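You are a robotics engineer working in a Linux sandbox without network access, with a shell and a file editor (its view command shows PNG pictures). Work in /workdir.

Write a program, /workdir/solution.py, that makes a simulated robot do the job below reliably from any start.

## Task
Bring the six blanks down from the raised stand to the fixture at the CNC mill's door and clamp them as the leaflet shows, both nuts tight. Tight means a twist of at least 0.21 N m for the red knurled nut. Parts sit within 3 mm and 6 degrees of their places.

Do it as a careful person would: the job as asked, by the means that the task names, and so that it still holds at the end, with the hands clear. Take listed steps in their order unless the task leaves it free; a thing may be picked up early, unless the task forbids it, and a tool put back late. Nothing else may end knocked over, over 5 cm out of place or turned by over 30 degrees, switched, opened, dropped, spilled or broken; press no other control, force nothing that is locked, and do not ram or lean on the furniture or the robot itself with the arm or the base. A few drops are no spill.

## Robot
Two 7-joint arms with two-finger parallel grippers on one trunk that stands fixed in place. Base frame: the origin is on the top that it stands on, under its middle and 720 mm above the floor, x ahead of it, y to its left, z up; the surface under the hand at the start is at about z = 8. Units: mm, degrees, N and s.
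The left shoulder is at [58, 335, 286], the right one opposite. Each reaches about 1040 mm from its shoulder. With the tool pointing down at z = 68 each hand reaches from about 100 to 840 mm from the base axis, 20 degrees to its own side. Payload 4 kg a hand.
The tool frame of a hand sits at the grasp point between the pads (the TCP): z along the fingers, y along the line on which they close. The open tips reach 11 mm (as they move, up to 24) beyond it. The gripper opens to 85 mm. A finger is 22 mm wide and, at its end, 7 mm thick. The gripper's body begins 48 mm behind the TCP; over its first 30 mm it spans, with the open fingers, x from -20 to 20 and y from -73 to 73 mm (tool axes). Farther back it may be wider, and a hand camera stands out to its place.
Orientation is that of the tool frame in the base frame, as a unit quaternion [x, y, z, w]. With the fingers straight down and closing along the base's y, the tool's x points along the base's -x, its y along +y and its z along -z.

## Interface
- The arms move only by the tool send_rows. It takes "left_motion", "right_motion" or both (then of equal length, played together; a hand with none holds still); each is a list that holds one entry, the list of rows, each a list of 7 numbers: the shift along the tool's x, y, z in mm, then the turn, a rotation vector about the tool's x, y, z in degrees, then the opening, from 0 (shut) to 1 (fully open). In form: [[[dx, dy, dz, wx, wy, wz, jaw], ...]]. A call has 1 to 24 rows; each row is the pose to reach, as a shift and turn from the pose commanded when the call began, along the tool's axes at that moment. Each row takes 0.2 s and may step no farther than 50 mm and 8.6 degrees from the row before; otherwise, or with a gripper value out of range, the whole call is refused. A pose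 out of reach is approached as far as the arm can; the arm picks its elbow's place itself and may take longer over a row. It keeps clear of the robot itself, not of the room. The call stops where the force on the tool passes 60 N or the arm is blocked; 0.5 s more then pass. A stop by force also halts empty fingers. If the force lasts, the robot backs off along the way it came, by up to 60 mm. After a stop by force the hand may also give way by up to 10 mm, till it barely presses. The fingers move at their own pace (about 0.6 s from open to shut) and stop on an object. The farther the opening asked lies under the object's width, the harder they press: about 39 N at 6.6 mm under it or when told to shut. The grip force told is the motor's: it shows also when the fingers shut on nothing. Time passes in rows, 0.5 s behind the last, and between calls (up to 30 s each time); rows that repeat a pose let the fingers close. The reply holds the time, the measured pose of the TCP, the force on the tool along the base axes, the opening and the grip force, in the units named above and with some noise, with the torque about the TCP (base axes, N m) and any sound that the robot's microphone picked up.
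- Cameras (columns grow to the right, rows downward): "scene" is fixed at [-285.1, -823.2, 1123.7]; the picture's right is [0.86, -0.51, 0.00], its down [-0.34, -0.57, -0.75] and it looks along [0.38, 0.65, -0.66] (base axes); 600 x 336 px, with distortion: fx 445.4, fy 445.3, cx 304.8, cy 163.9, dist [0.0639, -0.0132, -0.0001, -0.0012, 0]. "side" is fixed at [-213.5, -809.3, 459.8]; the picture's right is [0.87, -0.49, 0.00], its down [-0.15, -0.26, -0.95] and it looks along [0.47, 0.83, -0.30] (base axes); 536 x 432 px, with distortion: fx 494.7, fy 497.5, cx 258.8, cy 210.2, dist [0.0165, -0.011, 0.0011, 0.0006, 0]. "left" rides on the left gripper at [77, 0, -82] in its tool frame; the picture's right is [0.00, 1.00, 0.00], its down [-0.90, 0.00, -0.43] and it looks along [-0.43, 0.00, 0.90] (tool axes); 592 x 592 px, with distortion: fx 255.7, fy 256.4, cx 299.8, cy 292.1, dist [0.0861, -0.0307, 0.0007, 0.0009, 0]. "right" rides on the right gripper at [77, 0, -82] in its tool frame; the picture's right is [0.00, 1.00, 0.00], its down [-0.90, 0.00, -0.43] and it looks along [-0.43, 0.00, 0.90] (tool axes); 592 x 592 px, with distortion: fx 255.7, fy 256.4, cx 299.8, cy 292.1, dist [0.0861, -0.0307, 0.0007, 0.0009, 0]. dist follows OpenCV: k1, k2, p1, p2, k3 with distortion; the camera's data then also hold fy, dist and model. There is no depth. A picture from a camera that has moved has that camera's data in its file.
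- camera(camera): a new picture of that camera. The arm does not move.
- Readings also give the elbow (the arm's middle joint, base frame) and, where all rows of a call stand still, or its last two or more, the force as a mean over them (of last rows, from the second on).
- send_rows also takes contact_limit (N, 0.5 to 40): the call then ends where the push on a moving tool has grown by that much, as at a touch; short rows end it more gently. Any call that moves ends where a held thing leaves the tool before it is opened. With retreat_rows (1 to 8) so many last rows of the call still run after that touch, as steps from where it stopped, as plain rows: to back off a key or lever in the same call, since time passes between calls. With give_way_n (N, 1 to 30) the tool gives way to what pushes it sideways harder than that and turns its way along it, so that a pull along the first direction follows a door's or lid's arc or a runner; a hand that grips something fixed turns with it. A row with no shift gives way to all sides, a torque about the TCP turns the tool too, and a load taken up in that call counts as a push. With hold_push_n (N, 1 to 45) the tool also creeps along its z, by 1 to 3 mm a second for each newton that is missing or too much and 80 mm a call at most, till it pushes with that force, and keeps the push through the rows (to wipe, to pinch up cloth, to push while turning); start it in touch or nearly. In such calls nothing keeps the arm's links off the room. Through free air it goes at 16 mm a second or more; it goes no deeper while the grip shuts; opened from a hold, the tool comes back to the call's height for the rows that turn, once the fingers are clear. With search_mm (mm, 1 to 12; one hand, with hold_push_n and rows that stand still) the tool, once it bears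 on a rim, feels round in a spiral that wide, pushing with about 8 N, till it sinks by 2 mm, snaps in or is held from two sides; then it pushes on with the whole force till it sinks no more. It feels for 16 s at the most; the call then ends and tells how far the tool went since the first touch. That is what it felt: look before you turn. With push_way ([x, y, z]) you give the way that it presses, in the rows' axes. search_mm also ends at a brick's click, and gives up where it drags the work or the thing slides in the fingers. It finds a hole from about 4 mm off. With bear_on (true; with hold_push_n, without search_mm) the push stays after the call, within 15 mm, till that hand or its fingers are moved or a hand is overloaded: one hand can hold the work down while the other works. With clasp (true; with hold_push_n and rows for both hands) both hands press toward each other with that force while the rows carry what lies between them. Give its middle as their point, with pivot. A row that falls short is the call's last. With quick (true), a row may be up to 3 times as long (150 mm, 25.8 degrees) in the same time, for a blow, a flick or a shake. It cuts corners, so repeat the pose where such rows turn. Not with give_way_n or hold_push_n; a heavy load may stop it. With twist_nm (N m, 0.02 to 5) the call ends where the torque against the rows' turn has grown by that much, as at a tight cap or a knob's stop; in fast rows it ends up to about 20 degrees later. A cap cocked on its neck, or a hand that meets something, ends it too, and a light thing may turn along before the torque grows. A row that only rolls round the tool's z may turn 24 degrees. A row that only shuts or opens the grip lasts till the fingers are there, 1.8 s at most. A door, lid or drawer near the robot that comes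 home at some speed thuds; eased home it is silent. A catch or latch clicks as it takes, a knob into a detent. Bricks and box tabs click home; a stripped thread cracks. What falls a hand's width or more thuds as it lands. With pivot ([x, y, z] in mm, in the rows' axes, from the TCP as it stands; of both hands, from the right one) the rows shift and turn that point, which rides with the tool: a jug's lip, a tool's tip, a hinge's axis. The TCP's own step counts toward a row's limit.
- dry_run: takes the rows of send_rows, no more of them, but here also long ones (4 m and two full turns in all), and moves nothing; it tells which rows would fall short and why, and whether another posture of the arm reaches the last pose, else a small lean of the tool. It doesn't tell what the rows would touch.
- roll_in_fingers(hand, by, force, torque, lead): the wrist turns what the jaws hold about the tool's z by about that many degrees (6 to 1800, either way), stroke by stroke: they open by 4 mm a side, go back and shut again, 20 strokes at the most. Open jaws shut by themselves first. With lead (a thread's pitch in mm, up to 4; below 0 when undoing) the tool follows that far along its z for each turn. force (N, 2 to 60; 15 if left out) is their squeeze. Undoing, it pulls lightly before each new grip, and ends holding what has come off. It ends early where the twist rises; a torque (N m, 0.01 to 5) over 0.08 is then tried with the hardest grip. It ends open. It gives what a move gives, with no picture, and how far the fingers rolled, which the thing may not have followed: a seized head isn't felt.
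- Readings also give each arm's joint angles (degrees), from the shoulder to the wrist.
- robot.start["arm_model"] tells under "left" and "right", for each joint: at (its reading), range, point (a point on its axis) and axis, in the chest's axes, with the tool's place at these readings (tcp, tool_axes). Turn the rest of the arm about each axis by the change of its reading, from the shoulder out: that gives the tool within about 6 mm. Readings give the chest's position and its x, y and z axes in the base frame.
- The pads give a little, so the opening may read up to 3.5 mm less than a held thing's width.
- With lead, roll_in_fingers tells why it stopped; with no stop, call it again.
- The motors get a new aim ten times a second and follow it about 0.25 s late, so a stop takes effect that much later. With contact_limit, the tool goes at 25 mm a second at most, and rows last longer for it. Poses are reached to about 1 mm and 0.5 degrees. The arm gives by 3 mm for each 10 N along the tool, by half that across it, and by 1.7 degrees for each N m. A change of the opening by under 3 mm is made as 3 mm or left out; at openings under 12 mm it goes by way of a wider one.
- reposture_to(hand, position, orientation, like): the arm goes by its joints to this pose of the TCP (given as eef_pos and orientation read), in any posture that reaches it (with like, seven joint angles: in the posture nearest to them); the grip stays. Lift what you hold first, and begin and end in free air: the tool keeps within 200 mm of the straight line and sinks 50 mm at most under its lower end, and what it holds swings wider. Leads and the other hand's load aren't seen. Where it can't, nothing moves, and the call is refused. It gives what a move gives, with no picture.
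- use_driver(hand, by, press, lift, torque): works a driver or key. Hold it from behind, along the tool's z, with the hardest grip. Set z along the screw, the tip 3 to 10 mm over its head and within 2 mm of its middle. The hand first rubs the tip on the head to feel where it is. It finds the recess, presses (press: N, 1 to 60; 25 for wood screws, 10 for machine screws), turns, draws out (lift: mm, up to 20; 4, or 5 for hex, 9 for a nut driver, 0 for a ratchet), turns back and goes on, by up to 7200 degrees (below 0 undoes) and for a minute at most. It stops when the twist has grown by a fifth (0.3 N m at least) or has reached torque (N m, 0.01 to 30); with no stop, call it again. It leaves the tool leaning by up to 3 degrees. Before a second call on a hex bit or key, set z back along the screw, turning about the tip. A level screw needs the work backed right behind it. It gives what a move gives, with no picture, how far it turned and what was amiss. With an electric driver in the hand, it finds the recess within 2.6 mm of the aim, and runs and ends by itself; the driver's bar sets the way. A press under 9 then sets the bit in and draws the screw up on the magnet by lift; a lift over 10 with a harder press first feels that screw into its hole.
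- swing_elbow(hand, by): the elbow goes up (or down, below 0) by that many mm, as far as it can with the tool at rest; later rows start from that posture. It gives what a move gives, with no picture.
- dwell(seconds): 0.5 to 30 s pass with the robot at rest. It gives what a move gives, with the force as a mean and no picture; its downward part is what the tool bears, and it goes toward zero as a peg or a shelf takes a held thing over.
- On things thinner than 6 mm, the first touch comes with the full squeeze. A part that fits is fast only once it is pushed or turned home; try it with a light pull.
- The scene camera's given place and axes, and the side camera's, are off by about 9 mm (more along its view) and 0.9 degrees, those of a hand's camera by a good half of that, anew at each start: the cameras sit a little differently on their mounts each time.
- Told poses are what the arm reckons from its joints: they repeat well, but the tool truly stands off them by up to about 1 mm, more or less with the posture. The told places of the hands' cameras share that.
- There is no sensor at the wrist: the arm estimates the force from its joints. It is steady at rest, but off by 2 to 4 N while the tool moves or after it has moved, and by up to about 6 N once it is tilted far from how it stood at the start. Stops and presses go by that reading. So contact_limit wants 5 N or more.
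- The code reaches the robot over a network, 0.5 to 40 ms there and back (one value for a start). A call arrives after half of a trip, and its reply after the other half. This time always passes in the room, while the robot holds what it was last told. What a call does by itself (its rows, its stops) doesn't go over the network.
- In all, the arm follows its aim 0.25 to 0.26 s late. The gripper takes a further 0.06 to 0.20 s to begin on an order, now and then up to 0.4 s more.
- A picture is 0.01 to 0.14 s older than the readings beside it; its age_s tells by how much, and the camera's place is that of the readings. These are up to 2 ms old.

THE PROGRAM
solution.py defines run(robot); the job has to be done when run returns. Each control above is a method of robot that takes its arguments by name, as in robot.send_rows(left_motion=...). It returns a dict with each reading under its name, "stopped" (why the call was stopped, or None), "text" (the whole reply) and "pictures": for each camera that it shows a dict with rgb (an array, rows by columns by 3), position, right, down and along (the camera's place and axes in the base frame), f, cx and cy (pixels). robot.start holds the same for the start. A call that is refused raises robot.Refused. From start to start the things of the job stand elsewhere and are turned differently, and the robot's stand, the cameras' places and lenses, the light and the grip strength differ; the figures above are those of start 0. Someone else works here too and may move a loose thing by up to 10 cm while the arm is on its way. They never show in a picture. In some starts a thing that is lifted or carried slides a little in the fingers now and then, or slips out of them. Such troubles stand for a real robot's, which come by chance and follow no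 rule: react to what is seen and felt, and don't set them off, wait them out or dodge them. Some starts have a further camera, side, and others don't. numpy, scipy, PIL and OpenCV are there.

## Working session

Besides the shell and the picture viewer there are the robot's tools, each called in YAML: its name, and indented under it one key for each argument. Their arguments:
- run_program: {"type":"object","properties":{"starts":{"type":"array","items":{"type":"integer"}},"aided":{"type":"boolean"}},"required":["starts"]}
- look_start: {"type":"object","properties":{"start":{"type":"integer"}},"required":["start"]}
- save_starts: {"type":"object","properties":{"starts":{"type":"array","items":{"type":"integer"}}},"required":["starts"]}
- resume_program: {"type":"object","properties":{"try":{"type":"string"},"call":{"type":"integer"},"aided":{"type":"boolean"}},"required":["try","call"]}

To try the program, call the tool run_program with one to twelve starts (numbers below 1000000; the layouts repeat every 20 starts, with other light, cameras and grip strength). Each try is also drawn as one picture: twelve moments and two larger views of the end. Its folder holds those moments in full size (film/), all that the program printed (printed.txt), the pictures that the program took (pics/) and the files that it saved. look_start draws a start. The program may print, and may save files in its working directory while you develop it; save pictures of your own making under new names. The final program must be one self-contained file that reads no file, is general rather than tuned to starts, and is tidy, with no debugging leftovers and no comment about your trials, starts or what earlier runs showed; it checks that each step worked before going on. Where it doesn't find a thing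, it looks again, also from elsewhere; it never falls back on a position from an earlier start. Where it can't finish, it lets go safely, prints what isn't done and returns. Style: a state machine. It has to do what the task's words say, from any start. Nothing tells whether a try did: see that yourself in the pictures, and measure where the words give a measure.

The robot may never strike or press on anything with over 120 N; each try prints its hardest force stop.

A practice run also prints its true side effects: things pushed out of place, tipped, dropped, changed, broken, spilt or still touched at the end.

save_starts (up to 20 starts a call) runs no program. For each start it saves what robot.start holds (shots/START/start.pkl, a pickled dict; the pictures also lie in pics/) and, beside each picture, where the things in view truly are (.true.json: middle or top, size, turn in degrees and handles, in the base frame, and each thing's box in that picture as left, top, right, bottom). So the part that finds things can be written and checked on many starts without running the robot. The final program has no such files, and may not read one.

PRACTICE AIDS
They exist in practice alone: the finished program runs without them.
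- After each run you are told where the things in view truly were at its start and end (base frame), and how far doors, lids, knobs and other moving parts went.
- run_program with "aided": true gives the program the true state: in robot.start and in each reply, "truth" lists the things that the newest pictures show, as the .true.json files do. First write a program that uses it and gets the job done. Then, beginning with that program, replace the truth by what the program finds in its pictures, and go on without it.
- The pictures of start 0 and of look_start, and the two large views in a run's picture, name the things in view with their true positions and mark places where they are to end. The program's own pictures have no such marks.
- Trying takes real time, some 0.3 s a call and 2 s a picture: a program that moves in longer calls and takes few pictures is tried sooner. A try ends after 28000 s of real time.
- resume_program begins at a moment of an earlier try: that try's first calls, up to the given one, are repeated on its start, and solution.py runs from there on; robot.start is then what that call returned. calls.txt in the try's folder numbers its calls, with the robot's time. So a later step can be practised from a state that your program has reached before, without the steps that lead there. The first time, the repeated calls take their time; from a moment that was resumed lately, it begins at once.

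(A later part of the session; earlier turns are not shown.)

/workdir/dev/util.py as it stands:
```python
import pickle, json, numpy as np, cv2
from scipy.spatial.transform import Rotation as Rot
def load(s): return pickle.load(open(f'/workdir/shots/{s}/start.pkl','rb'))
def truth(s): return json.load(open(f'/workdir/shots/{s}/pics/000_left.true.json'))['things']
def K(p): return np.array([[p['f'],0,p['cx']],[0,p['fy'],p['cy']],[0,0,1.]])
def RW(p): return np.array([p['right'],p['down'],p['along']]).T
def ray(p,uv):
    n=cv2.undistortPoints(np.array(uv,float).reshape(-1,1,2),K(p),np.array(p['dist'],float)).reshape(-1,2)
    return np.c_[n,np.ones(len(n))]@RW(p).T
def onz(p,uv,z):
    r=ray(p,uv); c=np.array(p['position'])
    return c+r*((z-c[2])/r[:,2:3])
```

resume_program:
  try: "007_start16"
  call: 327
  aided: true

```text
start 16: the program ran to its end; ended at 714 s after 53 calls; force stops 0; side effects: none; picture: runs/008_start16/film.png
truly, at the start (base frame, mm): steel flange blank middle [204.0, 693.0, 111.0], turned -90.0 degrees; steel flange blank middle [204.0, 557.0, 111.0], turned -90.0 degrees; steel flange blank middle [276.0, 625.0, 111.0], turned -90.0 degrees; brass flange blank middle [204.0, 625.0, 111.0], turned -90.0 degrees; brass flange blank middle [276.0, 693.0, 111.0], turned -90.0 degrees; brass flange blank middle [276.0, 557.0, 111.0], turned -90.0 degrees; bell clamp middle [242.0, 162.0, 20.0], turned -55.0 degrees; bell clamp middle [317.0, 83.0, 20.0], turned -135.0 degrees; red knurled nut middle [167.0, 166.0, 10.0], turned -153.0 degrees; red knurled nut middle [232.0, -25.0, 10.0], turned 71.0 degrees; bench mill door middle [408.0, 648.0, 229.0], slid to 305.0 (shut 0.0, open 305.0); leaflet middle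 [509.0, -185.0, 133.0], turned -103.0 degrees
truly, at the end (base frame, mm): steel flange blank middle [195.0, 385.0, 78.0], turned -114.0 degrees; steel flange blank middle [248.0, 416.0, 78.0], turned -85.0 degrees; steel flange blank middle [195.0, 447.0, 78.0], turned -85.0 degrees; brass flange blank middle [195.0, 253.0, 78.0], turned -160.0 degrees; brass flange blank middle [249.0, 284.0, 78.0], turned -125.0 degrees; brass flange blank middle [195.0, 315.0, 78.0], turned -155.0 degrees; bell clamp middle [212.0, 417.0, 93.0], turned -54.0 degrees; bell clamp middle [213.0, 285.0, 93.0], turned -135.0 degrees; red knurled nut middle [213.0, 416.0, 123.0], turned -155.0 degrees; red knurled nut middle [213.0, 284.0, 123.0], turned 44.0 degrees; bench mill door middle [408.0, 648.0, 229.0], slid to 305.0 (shut 0.0, open 305.0)
truly, parts that move: bench mill door slides from 0 (shut) to 305 (open) mm: 305 at the start, 305 to 305 on the way, 305 at the end
 20.9 [(-151.0, 123.0)] stopped in row 3 (right hand): the torque grew by the amount asked; the com []
open 658.2 -58.6 [ 0.01 -0.42 -0.24] [-2.4  0.8 -0.2] 38.1 0.0 [(-151.0, 123.0)]  []
back 658.9 -54.8 [-0.04 -0.44 -0.2 ] [-1.9  1.   0.3] 38.1 0.2 [(-151.0, 123.0)]  []
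shut 660.0 -54.6 [-0.12 -0.38 -0.18] [-2.9 -0.9  0.3] 29.7 20.7 [(-151.0, 123.0)]  []
tw0.45 664.0 -77.3 [-0.19 -0.19 -0.18] [-0.8  0.7  0.1] 29.1 21.3 [(-151.0, 123.0)] stopped in row 13 (right hand): the torque grew by the amount asked; the co []
open 665.1 -76.8 [-0.2  -0.17 -0.11] [-0.5  1.2  0.3] 38.4 0.1 [(-151.0, 123.0)]  []
back 666.5 -54.3 [ 0.06 -0.11 -0.28] [-1.   0.  -0.3] 38.4 0.1 [(-151.0, 123.0)]  []
shut 667.4 -54.8 [ 0.09 -0.13 -0.26] [-2.3 -1.1 -0.3] 29.7 21.0 [(-151.0, 123.0)]  []
tw0.55 671.8 -80.3 [ 0.19 -0.16 -0.23] [-2.1 -0.2  1. ] 29.1 20.3 [(-153.0, 123.0)] stopped in row 14 (right hand): the torque grew by the amount asked; the co []
open 672.7 -80.2 [ 0.2  -0.19 -0.14] [-1.2 -0.4  0.6] 38.4 0.1 [(-153.0, 123.0)]  []
back 674.1 -54.6 [ 0.1  -0.34 -0.26] [-0.9 -0.2 -0.4] 38.4 0.1 [(-153.0, 123.0)]  []
shut 675.2 -54.5 [ 0.23 -0.28 -0.18] [-2.1 -2.1 -0.3] 29.7 20.7 [(-153.0, 123.0)]  []
tw0.7 680.8 -99.8 [ 0.04  0.03 -0.11] [-1.7 -0.6 -1.6] 30.0 21.0 [(-155.0, 123.0)]  []
open 681.7 -99.8 [ 0.06 -0.09 -0.24] [-0.8 -0.3 -1. ] 38.1 0.1 [(-155.0, 123.0)]  []
back 683.8 -54.8 [ 0.05 -0.23 -0.19] [-0.7 -0.2  0.2] 38.1 0.0 [(-155.0, 123.0)]  []
air0.1 687.0 -90.9 [ 0.   -0.38 -0.14] [-2.   0.4  0. ] 38.1 0.0 [(-155.0, 123.0)] stopped in row 14 (right hand): the torque grew by the amount asked; the co []
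back 688.8 -55.2 [-0.1  -0.3  -0.25] [-1.2  1.   0.9] 38.1 0.0 [(-155.0, 123.0)]  []
air0.15 691.7 -80.9 [ 0.23 -0.38 -0.15] [-1.2 -1.4  0.8] 38.1 0.1 [(-155.0, 123.0)] stopped in row 10 (right hand): the torque grew by the amount asked; the co []
back 693.0 -54.8 [-0.13 -0.17 -0.09] [-1.4  0.5 -0.1] 38.1 0.0 [(-155.0, 123.0)]  []
air0.2 698.0 -120.0 [-0.04 -0.19 -0.1 ] [-0.8  1.5 -1.3] 38.1 0.0 [(-155.0, 123.0)]  []
back 700.5 -54.9 [ 0.17 -0.22 -0.26] [-0.8 -0.5  0.1] 38.1 0.1 [(-155.0, 123.0)]  []
air0.25 706.6 -120.0 [ 0.12 -0.39 -0.17] [-1.6 -0.5  0.1] 38.1 0.1 [(-155.0, 123.0)]  []
back 709.1 -54.8 [-0.06  0.03 -0.09] [-0.2 -0.3 -0.7] 38.1 0.1 [(-155.0, 123.0)]  []
air0.3 714.1 -119.9 [ 0.19 -0.36 -0.07] [-1.6 -0.4 -0.3] 38.1 0.0 [(-155.0, 123.0)]  []
      TRUTH red knurled nut [213.0, 416.0, 123.0] -155.0 0
      TRUTH red knurled nut [213.0, 284.0, 123.0] 44.0 0
```

```bash
cd /workdir/runs/008_start16; cut -c1-200 printed.txt | grep -v "^back"
```

```text
step 628.8 -45.7 [ 0.39 -0.54 -0.28] [-2.   2.9  0.6] 29.1 20.8 [(-118.0, 123.0)]  []
step 629.6 -48.8 [ 0.38 -0.48 -0.22] [-1.2  2.4  1. ] 29.1 20.6 [(-121.0, 123.0)]  []
step 630.3 -51.7 [ 0.39 -0.48 -0.26] [-0.6  3.2  0.9] 29.1 21.2 [(-124.0, 123.0)]  []
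step 631.0 -54.6 [ 0.54 -0.37 -0.26] [ 0.2  3.7 -0.1] 29.1 20.6 [(-127.0, 123.0)]  []
step 631.8 -57.6 [ 0.45 -0.47 -0.3 ] [-1.2  3.9  0.1] 29.1 20.9 [(-130.0, 123.0)]  []
step 632.5 -60.6 [ 0.33 -0.4  -0.23] [-0.3  4.4  0. ] 29.1 19.9 [(-133.0, 123.0)]  []
step 633.2 -63.7 [ 0.23 -0.21 -0.09] [ 0.5  6.1 -0.9] 29.1 20.6 [(-136.0, 123.0)]  []
step 634.0 -66.4 [ 0.42 -0.04 -0.14] [ 1.1  5.6 -0.7] 29.1 21.0 [(-139.0, 123.0)]  []
step 634.7 -69.4 [ 0.43 -0.17  0.01] [0.8 4.9 0.2] 29.1 20.8 [(-142.0, 123.0)]  []
step 635.4 -72.3 [ 0.42 -0.26  0.02] [0.  4.  1.1] 29.1 20.4 [(-145.0, 123.0)]  []
step 636.1 -75.2 [ 0.18 -0.3   0.03] [-0.4  5.3  0.3] 29.1 20.5 [(-147.0, 123.0)]  []
step 636.9 -78.4 [ 0.06 -0.24  0.08] [ 0.6  6.1 -0.1] 29.1 20.3 [(-150.0, 123.0)]  []
step 637.6 -81.8 [ 0.14 -0.23 -0.06] [0.2 5.3 0.1] 29.7 20.8 [(-150.0, 123.0)]  []
step 638.3 -84.8 [-0.02 -0.16 -0.03] [0.8 3.  0.6] 30.0 20.8 [(-150.0, 123.0)]  []
step 639.0 -87.7 [-0.01 -0.17 -0.09] [0.2 2.7 0.6] 30.0 21.0 [(-150.0, 123.0)]  []
step 639.8 -91.0 [ 0.   -0.15 -0.06] [0.6 2.  0.8] 30.0 21.0 [(-150.0, 123.0)]  []
step 640.5 -93.9 [ 0.06 -0.23 -0.12] [ 0.3 -0.1  0.8] 30.0 20.7 [(-150.0, 123.0)]  []
step 641.2 -97.0 [ 0.   -0.3  -0.21] [1.2 0.2 0.2] 29.7 21.2 [(-150.0, 123.0)]  []
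dwell 642.8 -97.0 [ 0.01 -0.18 -0.22] [1.5 0.3 0.1] 29.7 20.4 [(-150.0, 123.0)]  []
dwell 644.3 -97.0 [-0.01 -0.15 -0.25] [1.6 0.6 0. ] 29.7 20.0 [(-150.0, 123.0)]  []
open 645.4 -97.0 [ 0.01 -0.36 -0.18] [-2.5 -0.3 -0.5] 38.1 0.0 [(-150.0, 123.0)]  []
shut 648.1 -54.9 [ 0.17 -0.35 -0.21] [1.  1.  0.8] 30.0 20.3 [(-150.0, 123.0)]  []
tw0.25 652.4 -76.7 [ 0.06 -0.33 -0.39] [-0.2  0.5 -0.6] 29.1 20.5 [(-150.0, 123.0)] stopped in row 12 (right hand): the torque grew by the amount asked; the co []
open 653.5 -76.7 [ 0.02 -0.39 -0.22] [-1.9  0.2 -0.2] 38.4 0.1 [(-150.0, 123.0)]  []
shut 655.9 -54.6 [ 0.18 -0.39 -0.39] [-2.8 -2.1  0.7] 29.7 20.7 [(-150.0, 123.0)]  []
tw0.35 657.3 -59.1 [ 0.08 -0.45 -0.32] [-3.1  0.3 -0.6] 30.0 20.9 [(-151.0, 123.0)] stopped in row 3 (right hand): the torque grew by the amount asked; the com []
open 658.2 -58.6 [ 0.01 -0.42 -0.24] [-2.4  0.8 -0.2] 38.1 0.0 [(-151.0, 123.0)]  []
shut 660.0 -54.6 [-0.12 -0.38 -0.18] [-2.9 -0.9  0.3] 29.7 20.7 [(-151.0, 123.0)]  []
tw0.45 664.0 -77.3 [-0.19 -0.19 -0.18] [-0.8  0.7  0.1] 29.1 21.3 [(-151.0, 123.0)] stopped in row 13 (right hand): the torque grew by the amount asked; the co []
open 665.1 -76.8 [-0.2  -0.17 -0.11] [-0.5  1.2  0.3] 38.4 0.1 [(-151.0, 123.0)]  []
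shut 667.4 -54.8 [ 0.09 -0.13 -0.26] [-2.3 -1.1 -0.3] 29.7 21.0 [(-151.0, 123.0)]  []
tw0.55 671.8 -80.3 [ 0.19 -0.16 -0.23] [-2.1 -0.2  1. ] 29.1 20.3 [(-153.0, 123.0)] stopped in row 14 (right hand): the torque grew by the amount asked; the co []
open 672.7 -80.2 [ 0.2  -0.19 -0.14] [-1.2 -0.4  0.6] 38.4 0.1 [(-153.0, 123.0)]  []
shut 675.2 -54.5 [ 0.23 -0.28 -0.18] [-2.1 -2.1 -0.3] 29.7 20.7 [(-153.0, 123.0)]  []
tw0.7 680.8 -99.8 [ 0.04  0.03 -0.11] [-1.7 -0.6 -1.6] 30.0 21.0 [(-155.0, 123.0)]  []
open 681.7 -99.8 [ 0.06 -0.09 -0.24] [-0.8 -0.3 -1. ] 38.1 0.1 [(-155.0, 123.0)]  []
air0.1 687.0 -90.9 [ 0.   -0.38 -0.14] [-2.   0.4  0. ] 38.1 0.0 [(-155.0, 123.0)] stopped in row 14 (right hand): the torque grew by the amount asked; the co []
air0.15 691.7 -80.9 [ 0.23 -0.38 -0.15] [-1.2 -1.4  0.8] 38.1 0.1 [(-155.0, 123.0)] stopped in row 10 (right hand): the torque grew by the amount asked; the co []
air0.2 698.0 -120.0 [-0.04 -0.19 -0.1 ] [-0.8  1.5 -1.3] 38.1 0.0 [(-155.0, 123.0)]  []
air0.25 706.6 -120.0 [ 0.12 -0.39 -0.17] [-1.6 -0.5  0.1] 38.1 0.1 [(-155.0, 123.0)]  []
air0.3 714.1 -119.9 [ 0.19 -0.36 -0.07] [-1.6 -0.4 -0.3] 38.1 0.0 [(-155.0, 123.0)]  []
      TRUTH red knurled nut [213.0, 416.0, 123.0] -155.0 0
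      TRUTH red knurled nut [213.0, 284.0, 123.0] 44.0 0
```

```bash
mkdir -p /workdir/src && cd /workdir/src && cat > a_head.py <<'EOF'
"""Loads the mill's fixture as its leaflet shows: three steel blanks, three brass blanks, two bell
clamps, two knurled nuts, in that order, and tightens the nuts.

Everything is found with the hand cameras, which are first calibrated on the fixture's pockets.
A hand pose is (x, y, z, yaw, lean): the pinch point between the fingertips, the heading, and how
far the wrist leans toward that heading. The fingers always close along a level line.
Units: mm, degrees, N, N m.
"""
import itertools
from dataclasses import dataclass

import cv2
import numpy as np
from scipy.ndimage import map_coordinates, maximum_filter
from scipy.optimize import least_squares
from scipy.spatial.transform import Rotation

# ---------------------------------------------------------------------------------------------
# Shapes of the parts, the fixture and the robot
# ---------------------------------------------------------------------------------------------


@dataclass(frozen=True)
class Kind:
    """A turned part. Heights run along its axis from its grip station."""
    name: str
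    colour: str
    drums: tuple      # (radius, lower height, upper height), from the foot up
    bore: float       # radius of the hole seen in its top
    through: bool     # the hole also shows in its foot
    width: float      # across the grip station
    rests: tuple      # tilts of its axis at which it can lie on a flat surface

    @property
    def foot(self):
        return self.drums[0][1]

    def rest_height(self, tilt):
        """Height of the grip station over a surface that the part touches at this tilt."""
        sin, cos = np.sin(np.radians(tilt)), np.cos(np.radians(tilt))
        return max(r * abs(sin) - h * cos for r, *ends in self.drums for h in ends)


BLANK_DRUMS = ((12, -34, -22), (20, -22, -16), (13, -16, 12))
STEEL = Kind("steel blank", "grey", BLANK_DRUMS, 0, False, 26, (0, 104, 34, 180))
BRASS = Kind("brass blank", "yellow", BLANK_DRUMS, 0, False, 26, (0, 104, 34, 180))
CLAMP = Kind("bell clamp", "black", ((21.5, -35, -28), (12, -28, 5)), 4.7, True, 24, (0, 106, 180))
NUT = Kind("knurled nut", "red", ((9.5, -15, -9), (15, -9, 5)), 4.3, True, 29.5, (0, 90, 180))

# The fixture's frame: origin on the bench under the plate's middle, x toward the mill.
PLATE_TOP = 67.0
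STUD_TOP = 123.0
RIM_RADIUS = 13.3
STUDS = {STEEL: np.array([0.0, 66.0]), BRASS: np.array([0.0, -66.0])}
AROUND_STUD = np.array([[-18.0, -31.2], [36.0, 0.0], [-18.0, 31.2]])
POCKETS = np.array([stud + offset for stud in STUDS.values() for offset in AROUND_STUD])

PINCH = 16.0          # the pinch point lies this far beyond the TCP
FULL_OPENING = 85.0
UP = np.array([0.0, 0.0, 1.0])


def unit(v):
    return v / np.maximum(np.linalg.norm(v, axis=-1, keepdims=True), 1e-9)


def wrap(angle):
    return (angle + 180.0) % 360.0 - 180.0


def direction(heading, tilt):
    """Unit vectors tilted from straight up toward a heading."""
    heading, tilt = np.broadcast_arrays(np.radians(heading), np.radians(tilt))
    return np.stack([np.sin(tilt) * np.cos(heading), np.sin(tilt) * np.sin(heading), np.cos(tilt)], -1)


def heading_of(v):
    return np.degrees(np.arctan2(v[..., 1], v[..., 0]))


def tilt_of(v):
    return np.degrees(np.arccos(np.clip(v[..., 2], -1, 1)))


def attitude(yaw, lean):
    """Tool axes (as columns) for a yaw and a lean. The camera is on the side away from the yaw."""
    yaw, lean = np.broadcast_arrays(yaw, lean)
    y, z = direction(yaw + 90.0, 90.0), -direction(yaw, lean)
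    return np.stack([np.cross(y, z), y, z], -1)


@dataclass
class Frame:
    origin: np.ndarray
    axes: np.ndarray

    @staticmethod
    def level(x, y, z, yaw):
        return Frame(np.array([x, y, z], float), Rotation.from_euler("z", yaw, degrees=True).as_matrix())

    def out(self, points):
        return np.asarray(points) @ self.axes.T + self.origin

    def into(self, points):
        return (np.asarray(points) - self.origin) @ self.axes


def finger_joints(opening):
    """(y, z) in the tool frame of one finger's tip, its two knuckles and its crank's end."""
    y = opening / 2 + 7.8
    swing = np.arcsin((y - 12.7) / 57.15)
    z = -77 + 57.15 * np.cos(swing)
    crank = (30.6 + 31.8 * np.sin(swing + 0.97), -83.4 + 31.8 * np.cos(swing + 0.97))
    return np.array([(opening / 2, z + 45), (y, z), (y + 17.9, z - 6.5), crank])


EOF
cat > b_vision.py <<'EOF'
# ---------------------------------------------------------------------------------------------
# Vision
# ---------------------------------------------------------------------------------------------


class View:
    """One hand-camera picture. `mount` is that camera's error on its mount (shift, turn)."""

    def __init__(self, picture, tool, opening, mount):
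        self.rgb = np.asarray(picture["rgb"], np.float32)
        axes = np.column_stack([picture["right"], picture["down"], picture["along"]])
        self.told = Frame(np.array(picture["position"], float), Rotation.from_matrix(axes).as_matrix())
        self.focal = np.array([picture["f"], picture.get("fy", picture["f"])])
        self.centre = np.array([picture["cx"], picture["cy"]])
        self.dist = np.array(picture.get("dist", np.zeros(5)), float)
        self.size = np.array(self.rgb.shape[1::-1])
        self.tool, self.opening = tool, opening
        self.tone = cv2.GaussianBlur(16 * np.sqrt(self.rgb + 8), (0, 0), 0.7)
        self.remount(mount)

    def remount(self, mount):
        turn = Rotation.from_rotvec(mount[3:], degrees=True).as_matrix()
        self.eye = Frame(self.told.out(mount[:3]), self.told.axes @ turn)

    def project(self, points):
        local = self.eye.into(points)
        x, y = np.moveaxis(local[..., :2] / np.maximum(local[..., 2:], 1.0), -1, 0)
        k1, k2, p1, p2, k3 = self.dist
        x, y = np.clip(x, -3, 3), np.clip(y, -3, 3)
        r2 = np.minimum(x * x + y * y, 3.0)
        gain = 1 + r2 * (k1 + r2 * (k2 + r2 * k3))
        bent = np.stack([x * gain + 2 * p1 * x * y + p2 * (r2 + 2 * x * x),
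                         y * gain + p1 * (r2 + 2 * y * y) + 2 * p2 * x * y], -1)
        return bent * self.focal + self.centre

    def at(self, image, pixels):
        """Nearest-pixel values; the picture's border stands for all that lies outside it."""
        column, row = np.moveaxis(np.clip(np.rint(pixels), 0, self.size - 1).astype(int), -1, 0)
        return image[row, column]

    @cached_property
    def open_area(self):
        """True where the picture shows the room and not the hand's own gripper."""
        area = np.zeros(self.rgb.shape[:2], np.uint8)
        area[3:-3, 3:-3] = 1
        tip, inner, outer, crank = finger_joints(self.opening)
        links = [(12, [tip + (-1, 1), tip + (9, 1), inner + (14, 8), inner + (-9, 0)]),
                 (20, [inner + (-6, 6), inner + (8, 6), (22, -77), (5, -77)]),
                 (14, [inner + (0, 12), outer + (8, 6), crank + (9, 0), (25, -77)]),
                 (22, [(0, -47), (20, -47), (40, -77), (0, -77)])]
        for side, (half, outline) in itertools.product((-1, 1), links):
            corners = [(x, side * y, z) for x in (-half, half) for y, z in outline]
            hull = cv2.convexHull(np.rint(self.project(self.tool.out(corners))).astype(np.int32))
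            cv2.fillConvexPoly(area, hull, 0)
        return area.astype(bool)

    @cached_property
    def grain(self):
        """Each pixel's edge direction as a doubled angle (complex), near 1 long on a clear edge."""
        slope = (cv2.Sobel(self.tone, cv2.CV_32F, 1, 0) + 1j * cv2.Sobel(self.tone, cv2.CV_32F, 0, 1)) / 8
        power = (np.abs(slope) ** 2).mean(-1)
        floor = 1.0 + 4 * np.median(power)
        return ((slope ** 2).mean(-1) / (power + floor)).astype(np.complex64)

    @cached_property
    def colours(self):
        """How far each pixel has each named colour, from 0 to 1."""
        smooth = cv2.GaussianBlur(self.rgb, (0, 0), 0.8)
        neutral = np.median(smooth[self.open_area], axis=0)
        r, g, b = np.moveaxis(smooth + 4, -1, 0)
        top = np.maximum(np.maximum(r, g), b)
        shares = {"red": np.clip(((r - g) / top - 1.5 * np.abs(g - b) / top - 0.08) * 8, 0, 1),
                  "yellow": np.clip(((np.minimum(r, g) - b) / top - 0.06) * 10, 0, 1),
                  "blue": np.clip(((b - g) / top - 0.12) * 12, 0, 1)}
        tinted = np.clip(sum(shares.values()), 0, 1)
        shares["black"] = np.clip((0.8 - g / neutral[1]) * 5, 0, 1) * (1 - tinted)
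        shares["grey"] = np.clip((g / neutral[1] - 0.35) * 6, 0, 1) * (1 - tinted)
        return shares

    def from_above(self, image, corner, size, height):
        """The image as a 1 mm map of a level plane: rows along y, columns along x."""
        y, x = np.mgrid[:size[1], :size[0]]
        pixels = self.project(np.stack([x + corner[0], y + corner[1], np.full(x.shape, height)], -1))
        flat = cv2.remap(image, pixels.astype(np.float32), None, cv2.INTER_LINEAR,
                         borderMode=cv2.BORDER_REPLICATE)
        return flat, self.at(self.open_area, pixels)

    def nearest_edges(self, pixels, normals, reach, rising=False):
        """Offset along each normal to the best edge within reach, and that edge's weight."""
        steps = np.arange(-reach - 1.0, reach + 1.01, 0.5)
        spots = pixels[:, None] + steps[:, None] * normals[:, None]
        profile = np.stack([map_coordinates(self.tone[..., c], [spots[..., 1], spots[..., 0]],
                                            order=1, mode="nearest") for c in range(3)], -1)
        slope = profile[:, 2:] - profile[:, :-2]
        strength = slope.mean(-1) if rising else np.sqrt((slope ** 2).mean(-1))
        before, here, after = strength[:, :-2], strength[:, 1:-1], strength[:, 2:]
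        steps = steps[2:-2]
        merit = np.where((here >= before) & (here > after), here, 0) * np.exp(-(steps / reach) ** 2)
        best = np.arange(len(pixels)), merit.argmax(1)
        bend = np.minimum(before[best] - 2 * here[best] + after[best], -1e-6)
        offset = steps[best[1]] + np.clip(0.25 * (before[best] - after[best]) / bend, -0.3, 0.3)
        found = np.maximum(merit[best], 0)
        return offset, found ** 2 / (found ** 2 + 9)


def pocket_centres(fixture):
    return fixture.out(np.column_stack([POCKETS, np.full(len(POCKETS), PLATE_TOP)]))


def spot_fixture(view):
    """Rough (x, y, z, yaw) of the fixture from the pattern of its pockets, or None."""
    corner = view.eye.origin[:2] - 550
    flat, seen = view.from_above(view.tone.mean(-1), corner, (1100, 1100), PLATE_TOP)
    flat = cv2.GaussianBlur(flat, (0, 0), 1.0)
    slopes = [cv2.Sobel(flat, cv2.CV_32F, 1, 0) / 8, cv2.Sobel(flat, cv2.CV_32F, 0, 1) / 8]
    scale = seen / (np.hypot(*slopes) + 1.5)
    y, x = np.mgrid[-18:19, -18:19]
    radius = np.maximum(np.hypot(x, y), 1)
    ring = np.exp(-0.5 * ((radius - RIM_RADIUS) / 0.9) ** 2)
    roundness = sum(cv2.filter2D(slope * scale, -1, ring * outward / radius / ring.sum())
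                    for slope, outward in zip(slopes, (x, y)))
    rows, columns = np.nonzero((roundness == maximum_filter(roundness, 21)) & (roundness > 0.25))
    strongest = np.argsort(-roundness[rows, columns])[:16]
    peaks = (columns + corner[0] + 1j * (rows + corner[1]))[strongest]
    pattern = POCKETS @ (1, 1j)
    best, most = None, 4.0
    for a, b in itertools.permutations(peaks, 2):
        for i, j in itertools.combinations(pattern, 2):
            factor = (b - a) / (j - i)
            if 0.85 < abs(factor) < 1.18:
                misses = np.abs((a + factor * (pattern - i))[:, None] - peaks).min(1)
                matched = np.maximum(1 - (misses / 7) ** 2, 0).sum()
                if matched > most:
                    best, most = (a - factor * i, factor), matched
    if best is None:
        return None
    middle, factor = best
    top = view.eye.origin + (np.array([middle.real, middle.imag, PLATE_TOP]) - view.eye.origin) / abs(factor)
    return np.array([*(top - PLATE_TOP * UP), np.degrees(np.angle(factor))])


def measure_rim(view, centre):
    """The pixel at which the middle of the pocket near `centre` shows, or None."""
    outward = direction(np.arange(0, 360, 7.5), 90.0)
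    centre, radius = centre.copy(), RIM_RADIUS
    for reach in (4, 3, 2, 2):
        rim = centre + radius * outward
        pixels = view.project(rim)
        normals = unit(view.project(rim + 0.1 * np.cross(outward, UP)) - pixels) @ [[0, -1], [1, 0]]
        offset, weight = view.nearest_edges(pixels, normals, reach, rising=True)
        weight *= view.at(view.open_area, pixels)
        effect = np.column_stack([((view.project(rim + step) - pixels) * normals).sum(1)
                                  for step in ((1, 0, 0), (0, 1, 0), outward)])
        change, miss = robust_solve(effect, offset, weight, np.zeros(3), np.array([5, 5, 0.5]))
        centre[:2] += change[:2]
        radius += change[2]
    if np.mean((weight > 0.3) & (np.abs(miss) < 0.7)) < 0.65 or abs(radius - RIM_RADIUS) > 1.2:
        return None
    return view.project(centre)


def robust_solve(effect, offset, weight, drift, spread):
    """The step that explains the edge offsets, heeding outliers little. `drift` is how far the
    unknowns already are from their prior, and `spread` how far they may be."""
    trust = weight
    for tolerance in (2.0, 1.0, 0.7, 0.7, 0.7):
        normal = effect.T @ (effect * trust[:, None]) + np.diag(spread ** -2.0)
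        change = np.linalg.solve(normal, effect.T @ (trust * offset) - drift / spread ** 2)
        miss = offset - effect @ change
        trust = weight / (1 + (miss / tolerance) ** 2)
    return change, miss


def calibrate(sightings, guess):
    """Solves for a camera's mount error and the fixture's place together.
    sightings: (view, pocket numbers, pixels). Returns mount, (x, y, z, yaw), typical miss in px."""
    def misses(unknown):
        centres = pocket_centres(Frame.level(*unknown[6:]))
        rows = []
        for view, numbers, pixels in sightings:
            view.remount(unknown[:6])
            rows.append((view.project(centres[numbers]) - pixels).ravel())
        return np.concatenate(rows + [unknown[:6] / (8, 8, 20, 0.8, 0.8, 0.8), unknown[8:9] / 0.5])

    result = least_squares(misses, np.concatenate([np.zeros(6), guess]), loss="soft_l1")
    return result.x[:6], result.x[6:], np.sqrt(np.mean(misses(result.x)[:-7] ** 2))


def outline(kind, centres, axes, eye, count):
    """Points and tangents along the edges of parts at the given poses, and which of them the part
    itself leaves in sight of the eye. Arrays are (poses, points, ...)."""
    centres, axes = centres[:, None], axes[:, None]
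    eye_height = ((eye - centres) * axes).sum(-1)
    aside = eye - centres - eye_height[..., None] * axes
    eye_range = np.maximum(np.linalg.norm(aside, axis=-1), 1e-6)
    basis = np.concatenate([unit(aside), np.cross(axes, unit(aside)), axes], 1)

    circles = [(r, h) for r, *ends in kind.drums for h in ends]
    circles += [(kind.bore, h) for h in (kind.foot, kind.drums[-1][2]) if kind.bore]
    radii, heights, angles, straight = [], [], [], []
    for r, h in circles:
        if not any(wider > r > kind.bore and h in ends for wider, *ends in kind.drums):
            for angle in np.linspace(0, 2 * np.pi, max(8, int(count * r / 15)), endpoint=False):
                radii.append(r), heights.append(h), straight.append(False)
                angles.append(np.full_like(eye_range, angle))
    for (r, low, high), side in itertools.product(kind.drums, (-1, 1)):
        for h in np.linspace(low, high, int((high - low) * count / 120) + 2)[1:-1]:
            radii.append(r), heights.append(h), straight.append(True)
            angles.append(side * np.arccos(np.minimum(r / eye_range, 1)))
    radii, straight, angles = np.array(radii), np.array(straight), np.concatenate(angles, 1)
    x, y, z = radii * np.cos(angles), radii * np.sin(angles), np.broadcast_to(heights, angles.shape)

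    visible = ~straight | (eye_range > radii + 0.2 * np.abs(eye_height))
    dx, dy, dz = eye_range - x, -y, eye_height - z + 1e-6
    closest = -(x * dx + y * dy) / (dx * dx + dy * dy + 1e-9)
    for r, low, high in kind.drums:
        first, last = np.sort([(low + 0.05 - z) / dz, (high - 0.05 - z) / dz], axis=0)
        along = np.clip(closest, np.maximum(first, 0), last)
        visible &= (last <= 0) | (np.hypot(x + along * dx, y + along * dy) > r - 0.05)
    tangents = np.where(straight[:, None], UP, np.stack([-np.sin(angles), np.cos(angles), 0 * x], -1))
    return centres + np.stack([x, y, z], -1) @ basis, tangents @ basis, visible


def traced(view, kind, centres, axes, count):
    """The outline in the picture: points, pixels, pixel normals, visibility."""
    points, tangents, visible = outline(kind, centres, axes, view.eye.origin, count)
    pixels = view.project(points)
    normals = unit(view.project(points + 0.1 * tangents) - pixels) @ [[0, -1], [1, 0]]
    return points, pixels, normals, visible
EOF
sed -i 's/^from dataclasses import dataclass/from dataclasses import dataclass\nfrom functools import cached_property/' a_head.py
cd ../dev; cat > build.sh <<'EOF'
#!/bin/bash
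cd /workdir; cat src/[a-y]_*.py > dev/sol.py
EOF
chmod +x build.sh; ./build.sh; cat > t1.py <<'EOF'
from sol import *
import sol, pickle, time
from util import load, truth
np.set_printoptions(suppress=True,precision=2,linewidth=200)
def mk(p,rd,cam,mount=np.zeros(6)):
    return View(p,Frame(np.array(rd[cam+'_eef_pos']),Rotation.from_quat(rd[cam+'_orientation']).as_matrix()),rd[cam+'_width'],mount)
def cal(views):
    S=[]
    for v in views:
        f=spot_fixture(v); print(f)
        if f is None: continue
        g=f
        px=[measure_rim(v,c) for c in pocket_centres(Frame.level(*f))]
        n=[i for i in range(6) if px[i] is not None]; print(n)
        if n: S.append((v,n,np.array([px[i] for i in n])))
    return calibrate(S,g)
if __name__=='__main__':
    for s in range(20):
        d=load(s); t=time.time()
        print(s,truth(s)[0]['centre'][1]-343,[spot_fixture(mk(d['pictures'][c],d,c)) for c in('left','right')],round(time.time()-t,2))
    L=pickle.load(open('../runs/004_start16/log.pkl','rb'))
    print(cal([mk(r['pictures'][cam],rd,cam) for tag,cam,r,rd in L if tag=='cal']))
    L=pickle.load(open('../runs/005_start16/log.pkl','rb'))
    print(np.mean([mk(r['pictures'][cam],rd,cam).tool.into(r['pictures'][cam]['position']) for tag,cam,r,rd in L],0))
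EOF
python3 t1.py
```

```text
0 250.0 [array([209.21, 245.79,   2.97,  -0.  ]), array([206.57, 253.17,  23.5 ,   0.51])] 0.53
1 350.0 [array([202.6, 342.7,   0. ,  -0. ]), array([224.5 , 343.28,  -6.74,  -0.44])] 0.4
2 350.0 [array([214.09, 346.86,  -9.58,  -0.3 ]), None] 0.37
3 350.0 [array([216.44, 352.94,  -0.85,  -0.3 ]), None] 0.39
4 250.0 [array([215.23, 251.86,  -0.7 ,   0.16]), array([214.09, 249.48,   2.27,   0.72])] 0.39
5 300.0 [array([210.9, 303.8,   0. ,  -0. ]), array([207.26, 295.25,   2.78,   0.82])] 0.45
6 350.0 [array([215.64, 351.77,  -0.7 ,   0.16]), None] 0.37
7 300.0 [array([213.47, 299.84,  -3.75,  -0.19]), array([210.53, 295.07,  -3.35,  -0.  ])] 0.37
8 350.0 [array([206.35, 340.77,  -0.61,  -0.16]), None] 0.38
9 350.0 [array([223.61, 349.17,  -3.26,  -0.19]), array([215.58, 348.81, -11.59,  -0.23])] 0.38
10 350.0 [array([215.26, 348.27,  -2.83,   0.  ]), None] 0.38
11 250.0 [array([218.09, 255.88, -10.17,  -0.44]), array([217.07, 250.1 , -13.5 ,  -0.23])] 0.39
12 250.0 [array([211.55, 251.82,   3.32,   0.43]), array([215.44, 243.82,  -0.7 ,   0.16])] 0.37
13 350.0 [array([212.44, 348.52,  -4.81,  -0.3 ]), array([204.36, 351.21,  -4.54,   0.51])] 0.37
14 350.0 [array([214.16, 344.31,  -6.71,  -0.88]), array([213.28, 349.53,   6.69,   0.29])] 0.36
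15 350.0 [array([203.55, 346.91,  -4.97,  -0.3 ]), array([212.64, 350.98,  -3.3 ,   0.87])] 0.35
16 350.0 [array([211.82, 352.6 ,  -5.84,  -0.7 ]), None] 0.36
17 350.0 [array([202.99, 349.44,   9.6 ,  -0.42]), None] 0.44
18 350.0 [array([210.39, 349.85,   3.56,  -0.5 ]), None] 0.39
19 300.0 [array([211.25, 295.63,  -4.57,  -0.55]), array([214.3 , 302.11, -10.19,   0.44])] 0.37
[210.06 351.61  -4.43  -0.6 ]
[0, 1, 2, 4, 5]
[211.22 348.35  -7.66  -0.78]
[1, 2]
[210.95 351.08  -5.64  -0.68]
[0, 1, 2, 3, 4, 5]
[212.24 349.83  -5.64  -0.94]
[0, 1, 2, 4, 5]
[211.79 349.13  -7.5   -0.45]
[0, 1, 2, 3, 4, 5]
(array([-0.74,  1.09, -5.03, -0.26,  0.19, -0.44]), array([212.92, 351.05,  -0.08,   0.06]), np.float64(0.22375875425056027))
[ 77.    -0.33 -80.82]
```

```bash
cd /workdir; ls; ls src dev runs; cat src/a_head.py
```

```text
dev
pics
runs
shots
solution.py
src
start0
v
dev:
base.py
build.sh
ex1.py
ex2.py
ex3.py
ex4.py
ex5.py
ex6.py
geo1.py
geo2.py
mont.py
sol.py
t1.py
util.py

runs:
002_start6
003_start6
004_start16
005_start16
006_start16
007_start16
008_start16

src:
a_head.py
b_vision.py
"""Loads the mill's fixture as its leaflet shows: three steel blanks, three brass blanks, two bell
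clamps, two knurled nuts, in that order, and tightens the nuts.

Everything is found with the hand cameras, which are first calibrated on the fixture's pockets.
A hand pose is (x, y, z, yaw, lean): the pinch point between the fingertips, the heading, and how
far the wrist leans toward that heading. The fingers always close along a level line.
Units: mm, degrees, N, N m.
"""
import itertools
from dataclasses import dataclass
from functools import cached_property

import cv2
import numpy as np
from scipy.ndimage import map_coordinates, maximum_filter
from scipy.optimize import least_squares
from scipy.spatial.transform import Rotation

# ---------------------------------------------------------------------------------------------
# Shapes of the parts, the fixture and the robot
# ---------------------------------------------------------------------------------------------


@dataclass(frozen=True)
class Kind:
    """A turned part. Heights run along its axis from its grip station."""
    name: str
    colour: str
    drums: tuple      # (radius, lower height, upper height), from the foot up
    bore: float       # radius of the hole seen in its top
    through: bool     # the hole also shows in its foot
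    width: float      # across the grip station
    rests: tuple      # tilts of its axis at which it can lie on a flat surface

    @property
    def foot(self):
        return self.drums[0][1]

    def rest_height(self, tilt):
        """Height of the grip station over a surface that the part touches at this tilt."""
        sin, cos = np.sin(np.radians(tilt)), np.cos(np.radians(tilt))
        return max(r * abs(sin) - h * cos for r, *ends in self.drums for h in ends)


BLANK_DRUMS = ((12, -34, -22), (20, -22, -16), (13, -16, 12))
STEEL = Kind("steel blank", "grey", BLANK_DRUMS, 0, False, 26, (0, 104, 34, 180))
BRASS = Kind("brass blank", "yellow", BLANK_DRUMS, 0, False, 26, (0, 104, 34, 180))
CLAMP = Kind("bell clamp", "black", ((21.5, -35, -28), (12, -28, 5)), 4.7, True, 24, (0, 106, 180))
NUT = Kind("knurled nut", "red", ((9.5, -15, -9), (15, -9, 5)), 4.3, True, 29.5, (0, 90, 180))

# The fixture's frame: origin on the bench under the plate's middle, x toward the mill.
PLATE_TOP = 67.0
STUD_TOP = 123.0
RIM_RADIUS = 13.3
STUDS = {STEEL: np.array([0.0, 66.0]), BRASS: np.array([0.0, -66.0])}
AROUND_STUD = np.array([[-18.0, -31.2], [36.0, 0.0], [-18.0, 31.2]])
POCKETS = np.array([stud + offset for stud in STUDS.values() for offset in AROUND_STUD])

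PINCH = 16.0          # the pinch point lies this far beyond the TCP
FULL_OPENING = 85.0
UP = np.array([0.0, 0.0, 1.0])


def unit(v):
    return v / np.maximum(np.linalg.norm(v, axis=-1, keepdims=True), 1e-9)


def wrap(angle):
    return (angle + 180.0) % 360.0 - 180.0


def direction(heading, tilt):
    """Unit vectors tilted from straight up toward a heading."""
    heading, tilt = np.broadcast_arrays(np.radians(heading), np.radians(tilt))
    return np.stack([np.sin(tilt) * np.cos(heading), np.sin(tilt) * np.sin(heading), np.cos(tilt)], -1)


def heading_of(v):
    return np.degrees(np.arctan2(v[..., 1], v[..., 0]))


def tilt_of(v):
    return np.degrees(np.arccos(np.clip(v[..., 2], -1, 1)))


def attitude(yaw, lean):
    """Tool axes (as columns) for a yaw and a lean. The camera is on the side away from the yaw."""
    yaw, lean = np.broadcast_arrays(yaw, lean)
    y, z = direction(yaw + 90.0, 90.0), -direction(yaw, lean)
    return np.stack([np.cross(y, z), y, z], -1)


@dataclass
class Frame:
    origin: np.ndarray
    axes: np.ndarray

    @staticmethod
    def level(x, y, z, yaw):
        return Frame(np.array([x, y, z], float), Rotation.from_euler("z", yaw, degrees=True).as_matrix())

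    def out(self, points):
        return np.asarray(points) @ self.axes.T + self.origin

    def into(self, points):
        return (np.asarray(points) - self.origin) @ self.axes


def finger_joints(opening):
    """(y, z) in the tool frame of one finger's tip, its two knuckles and its crank's end."""
    y = opening / 2 + 7.8
    swing = np.arcsin((y - 12.7) / 57.15)
    z = -77 + 57.15 * np.cos(swing)
    crank = (30.6 + 31.8 * np.sin(swing + 0.97), -83.4 + 31.8 * np.cos(swing + 0.97))
    return np.array([(opening / 2, z + 45), (y, z), (y + 17.9, z - 6.5), crank])
```

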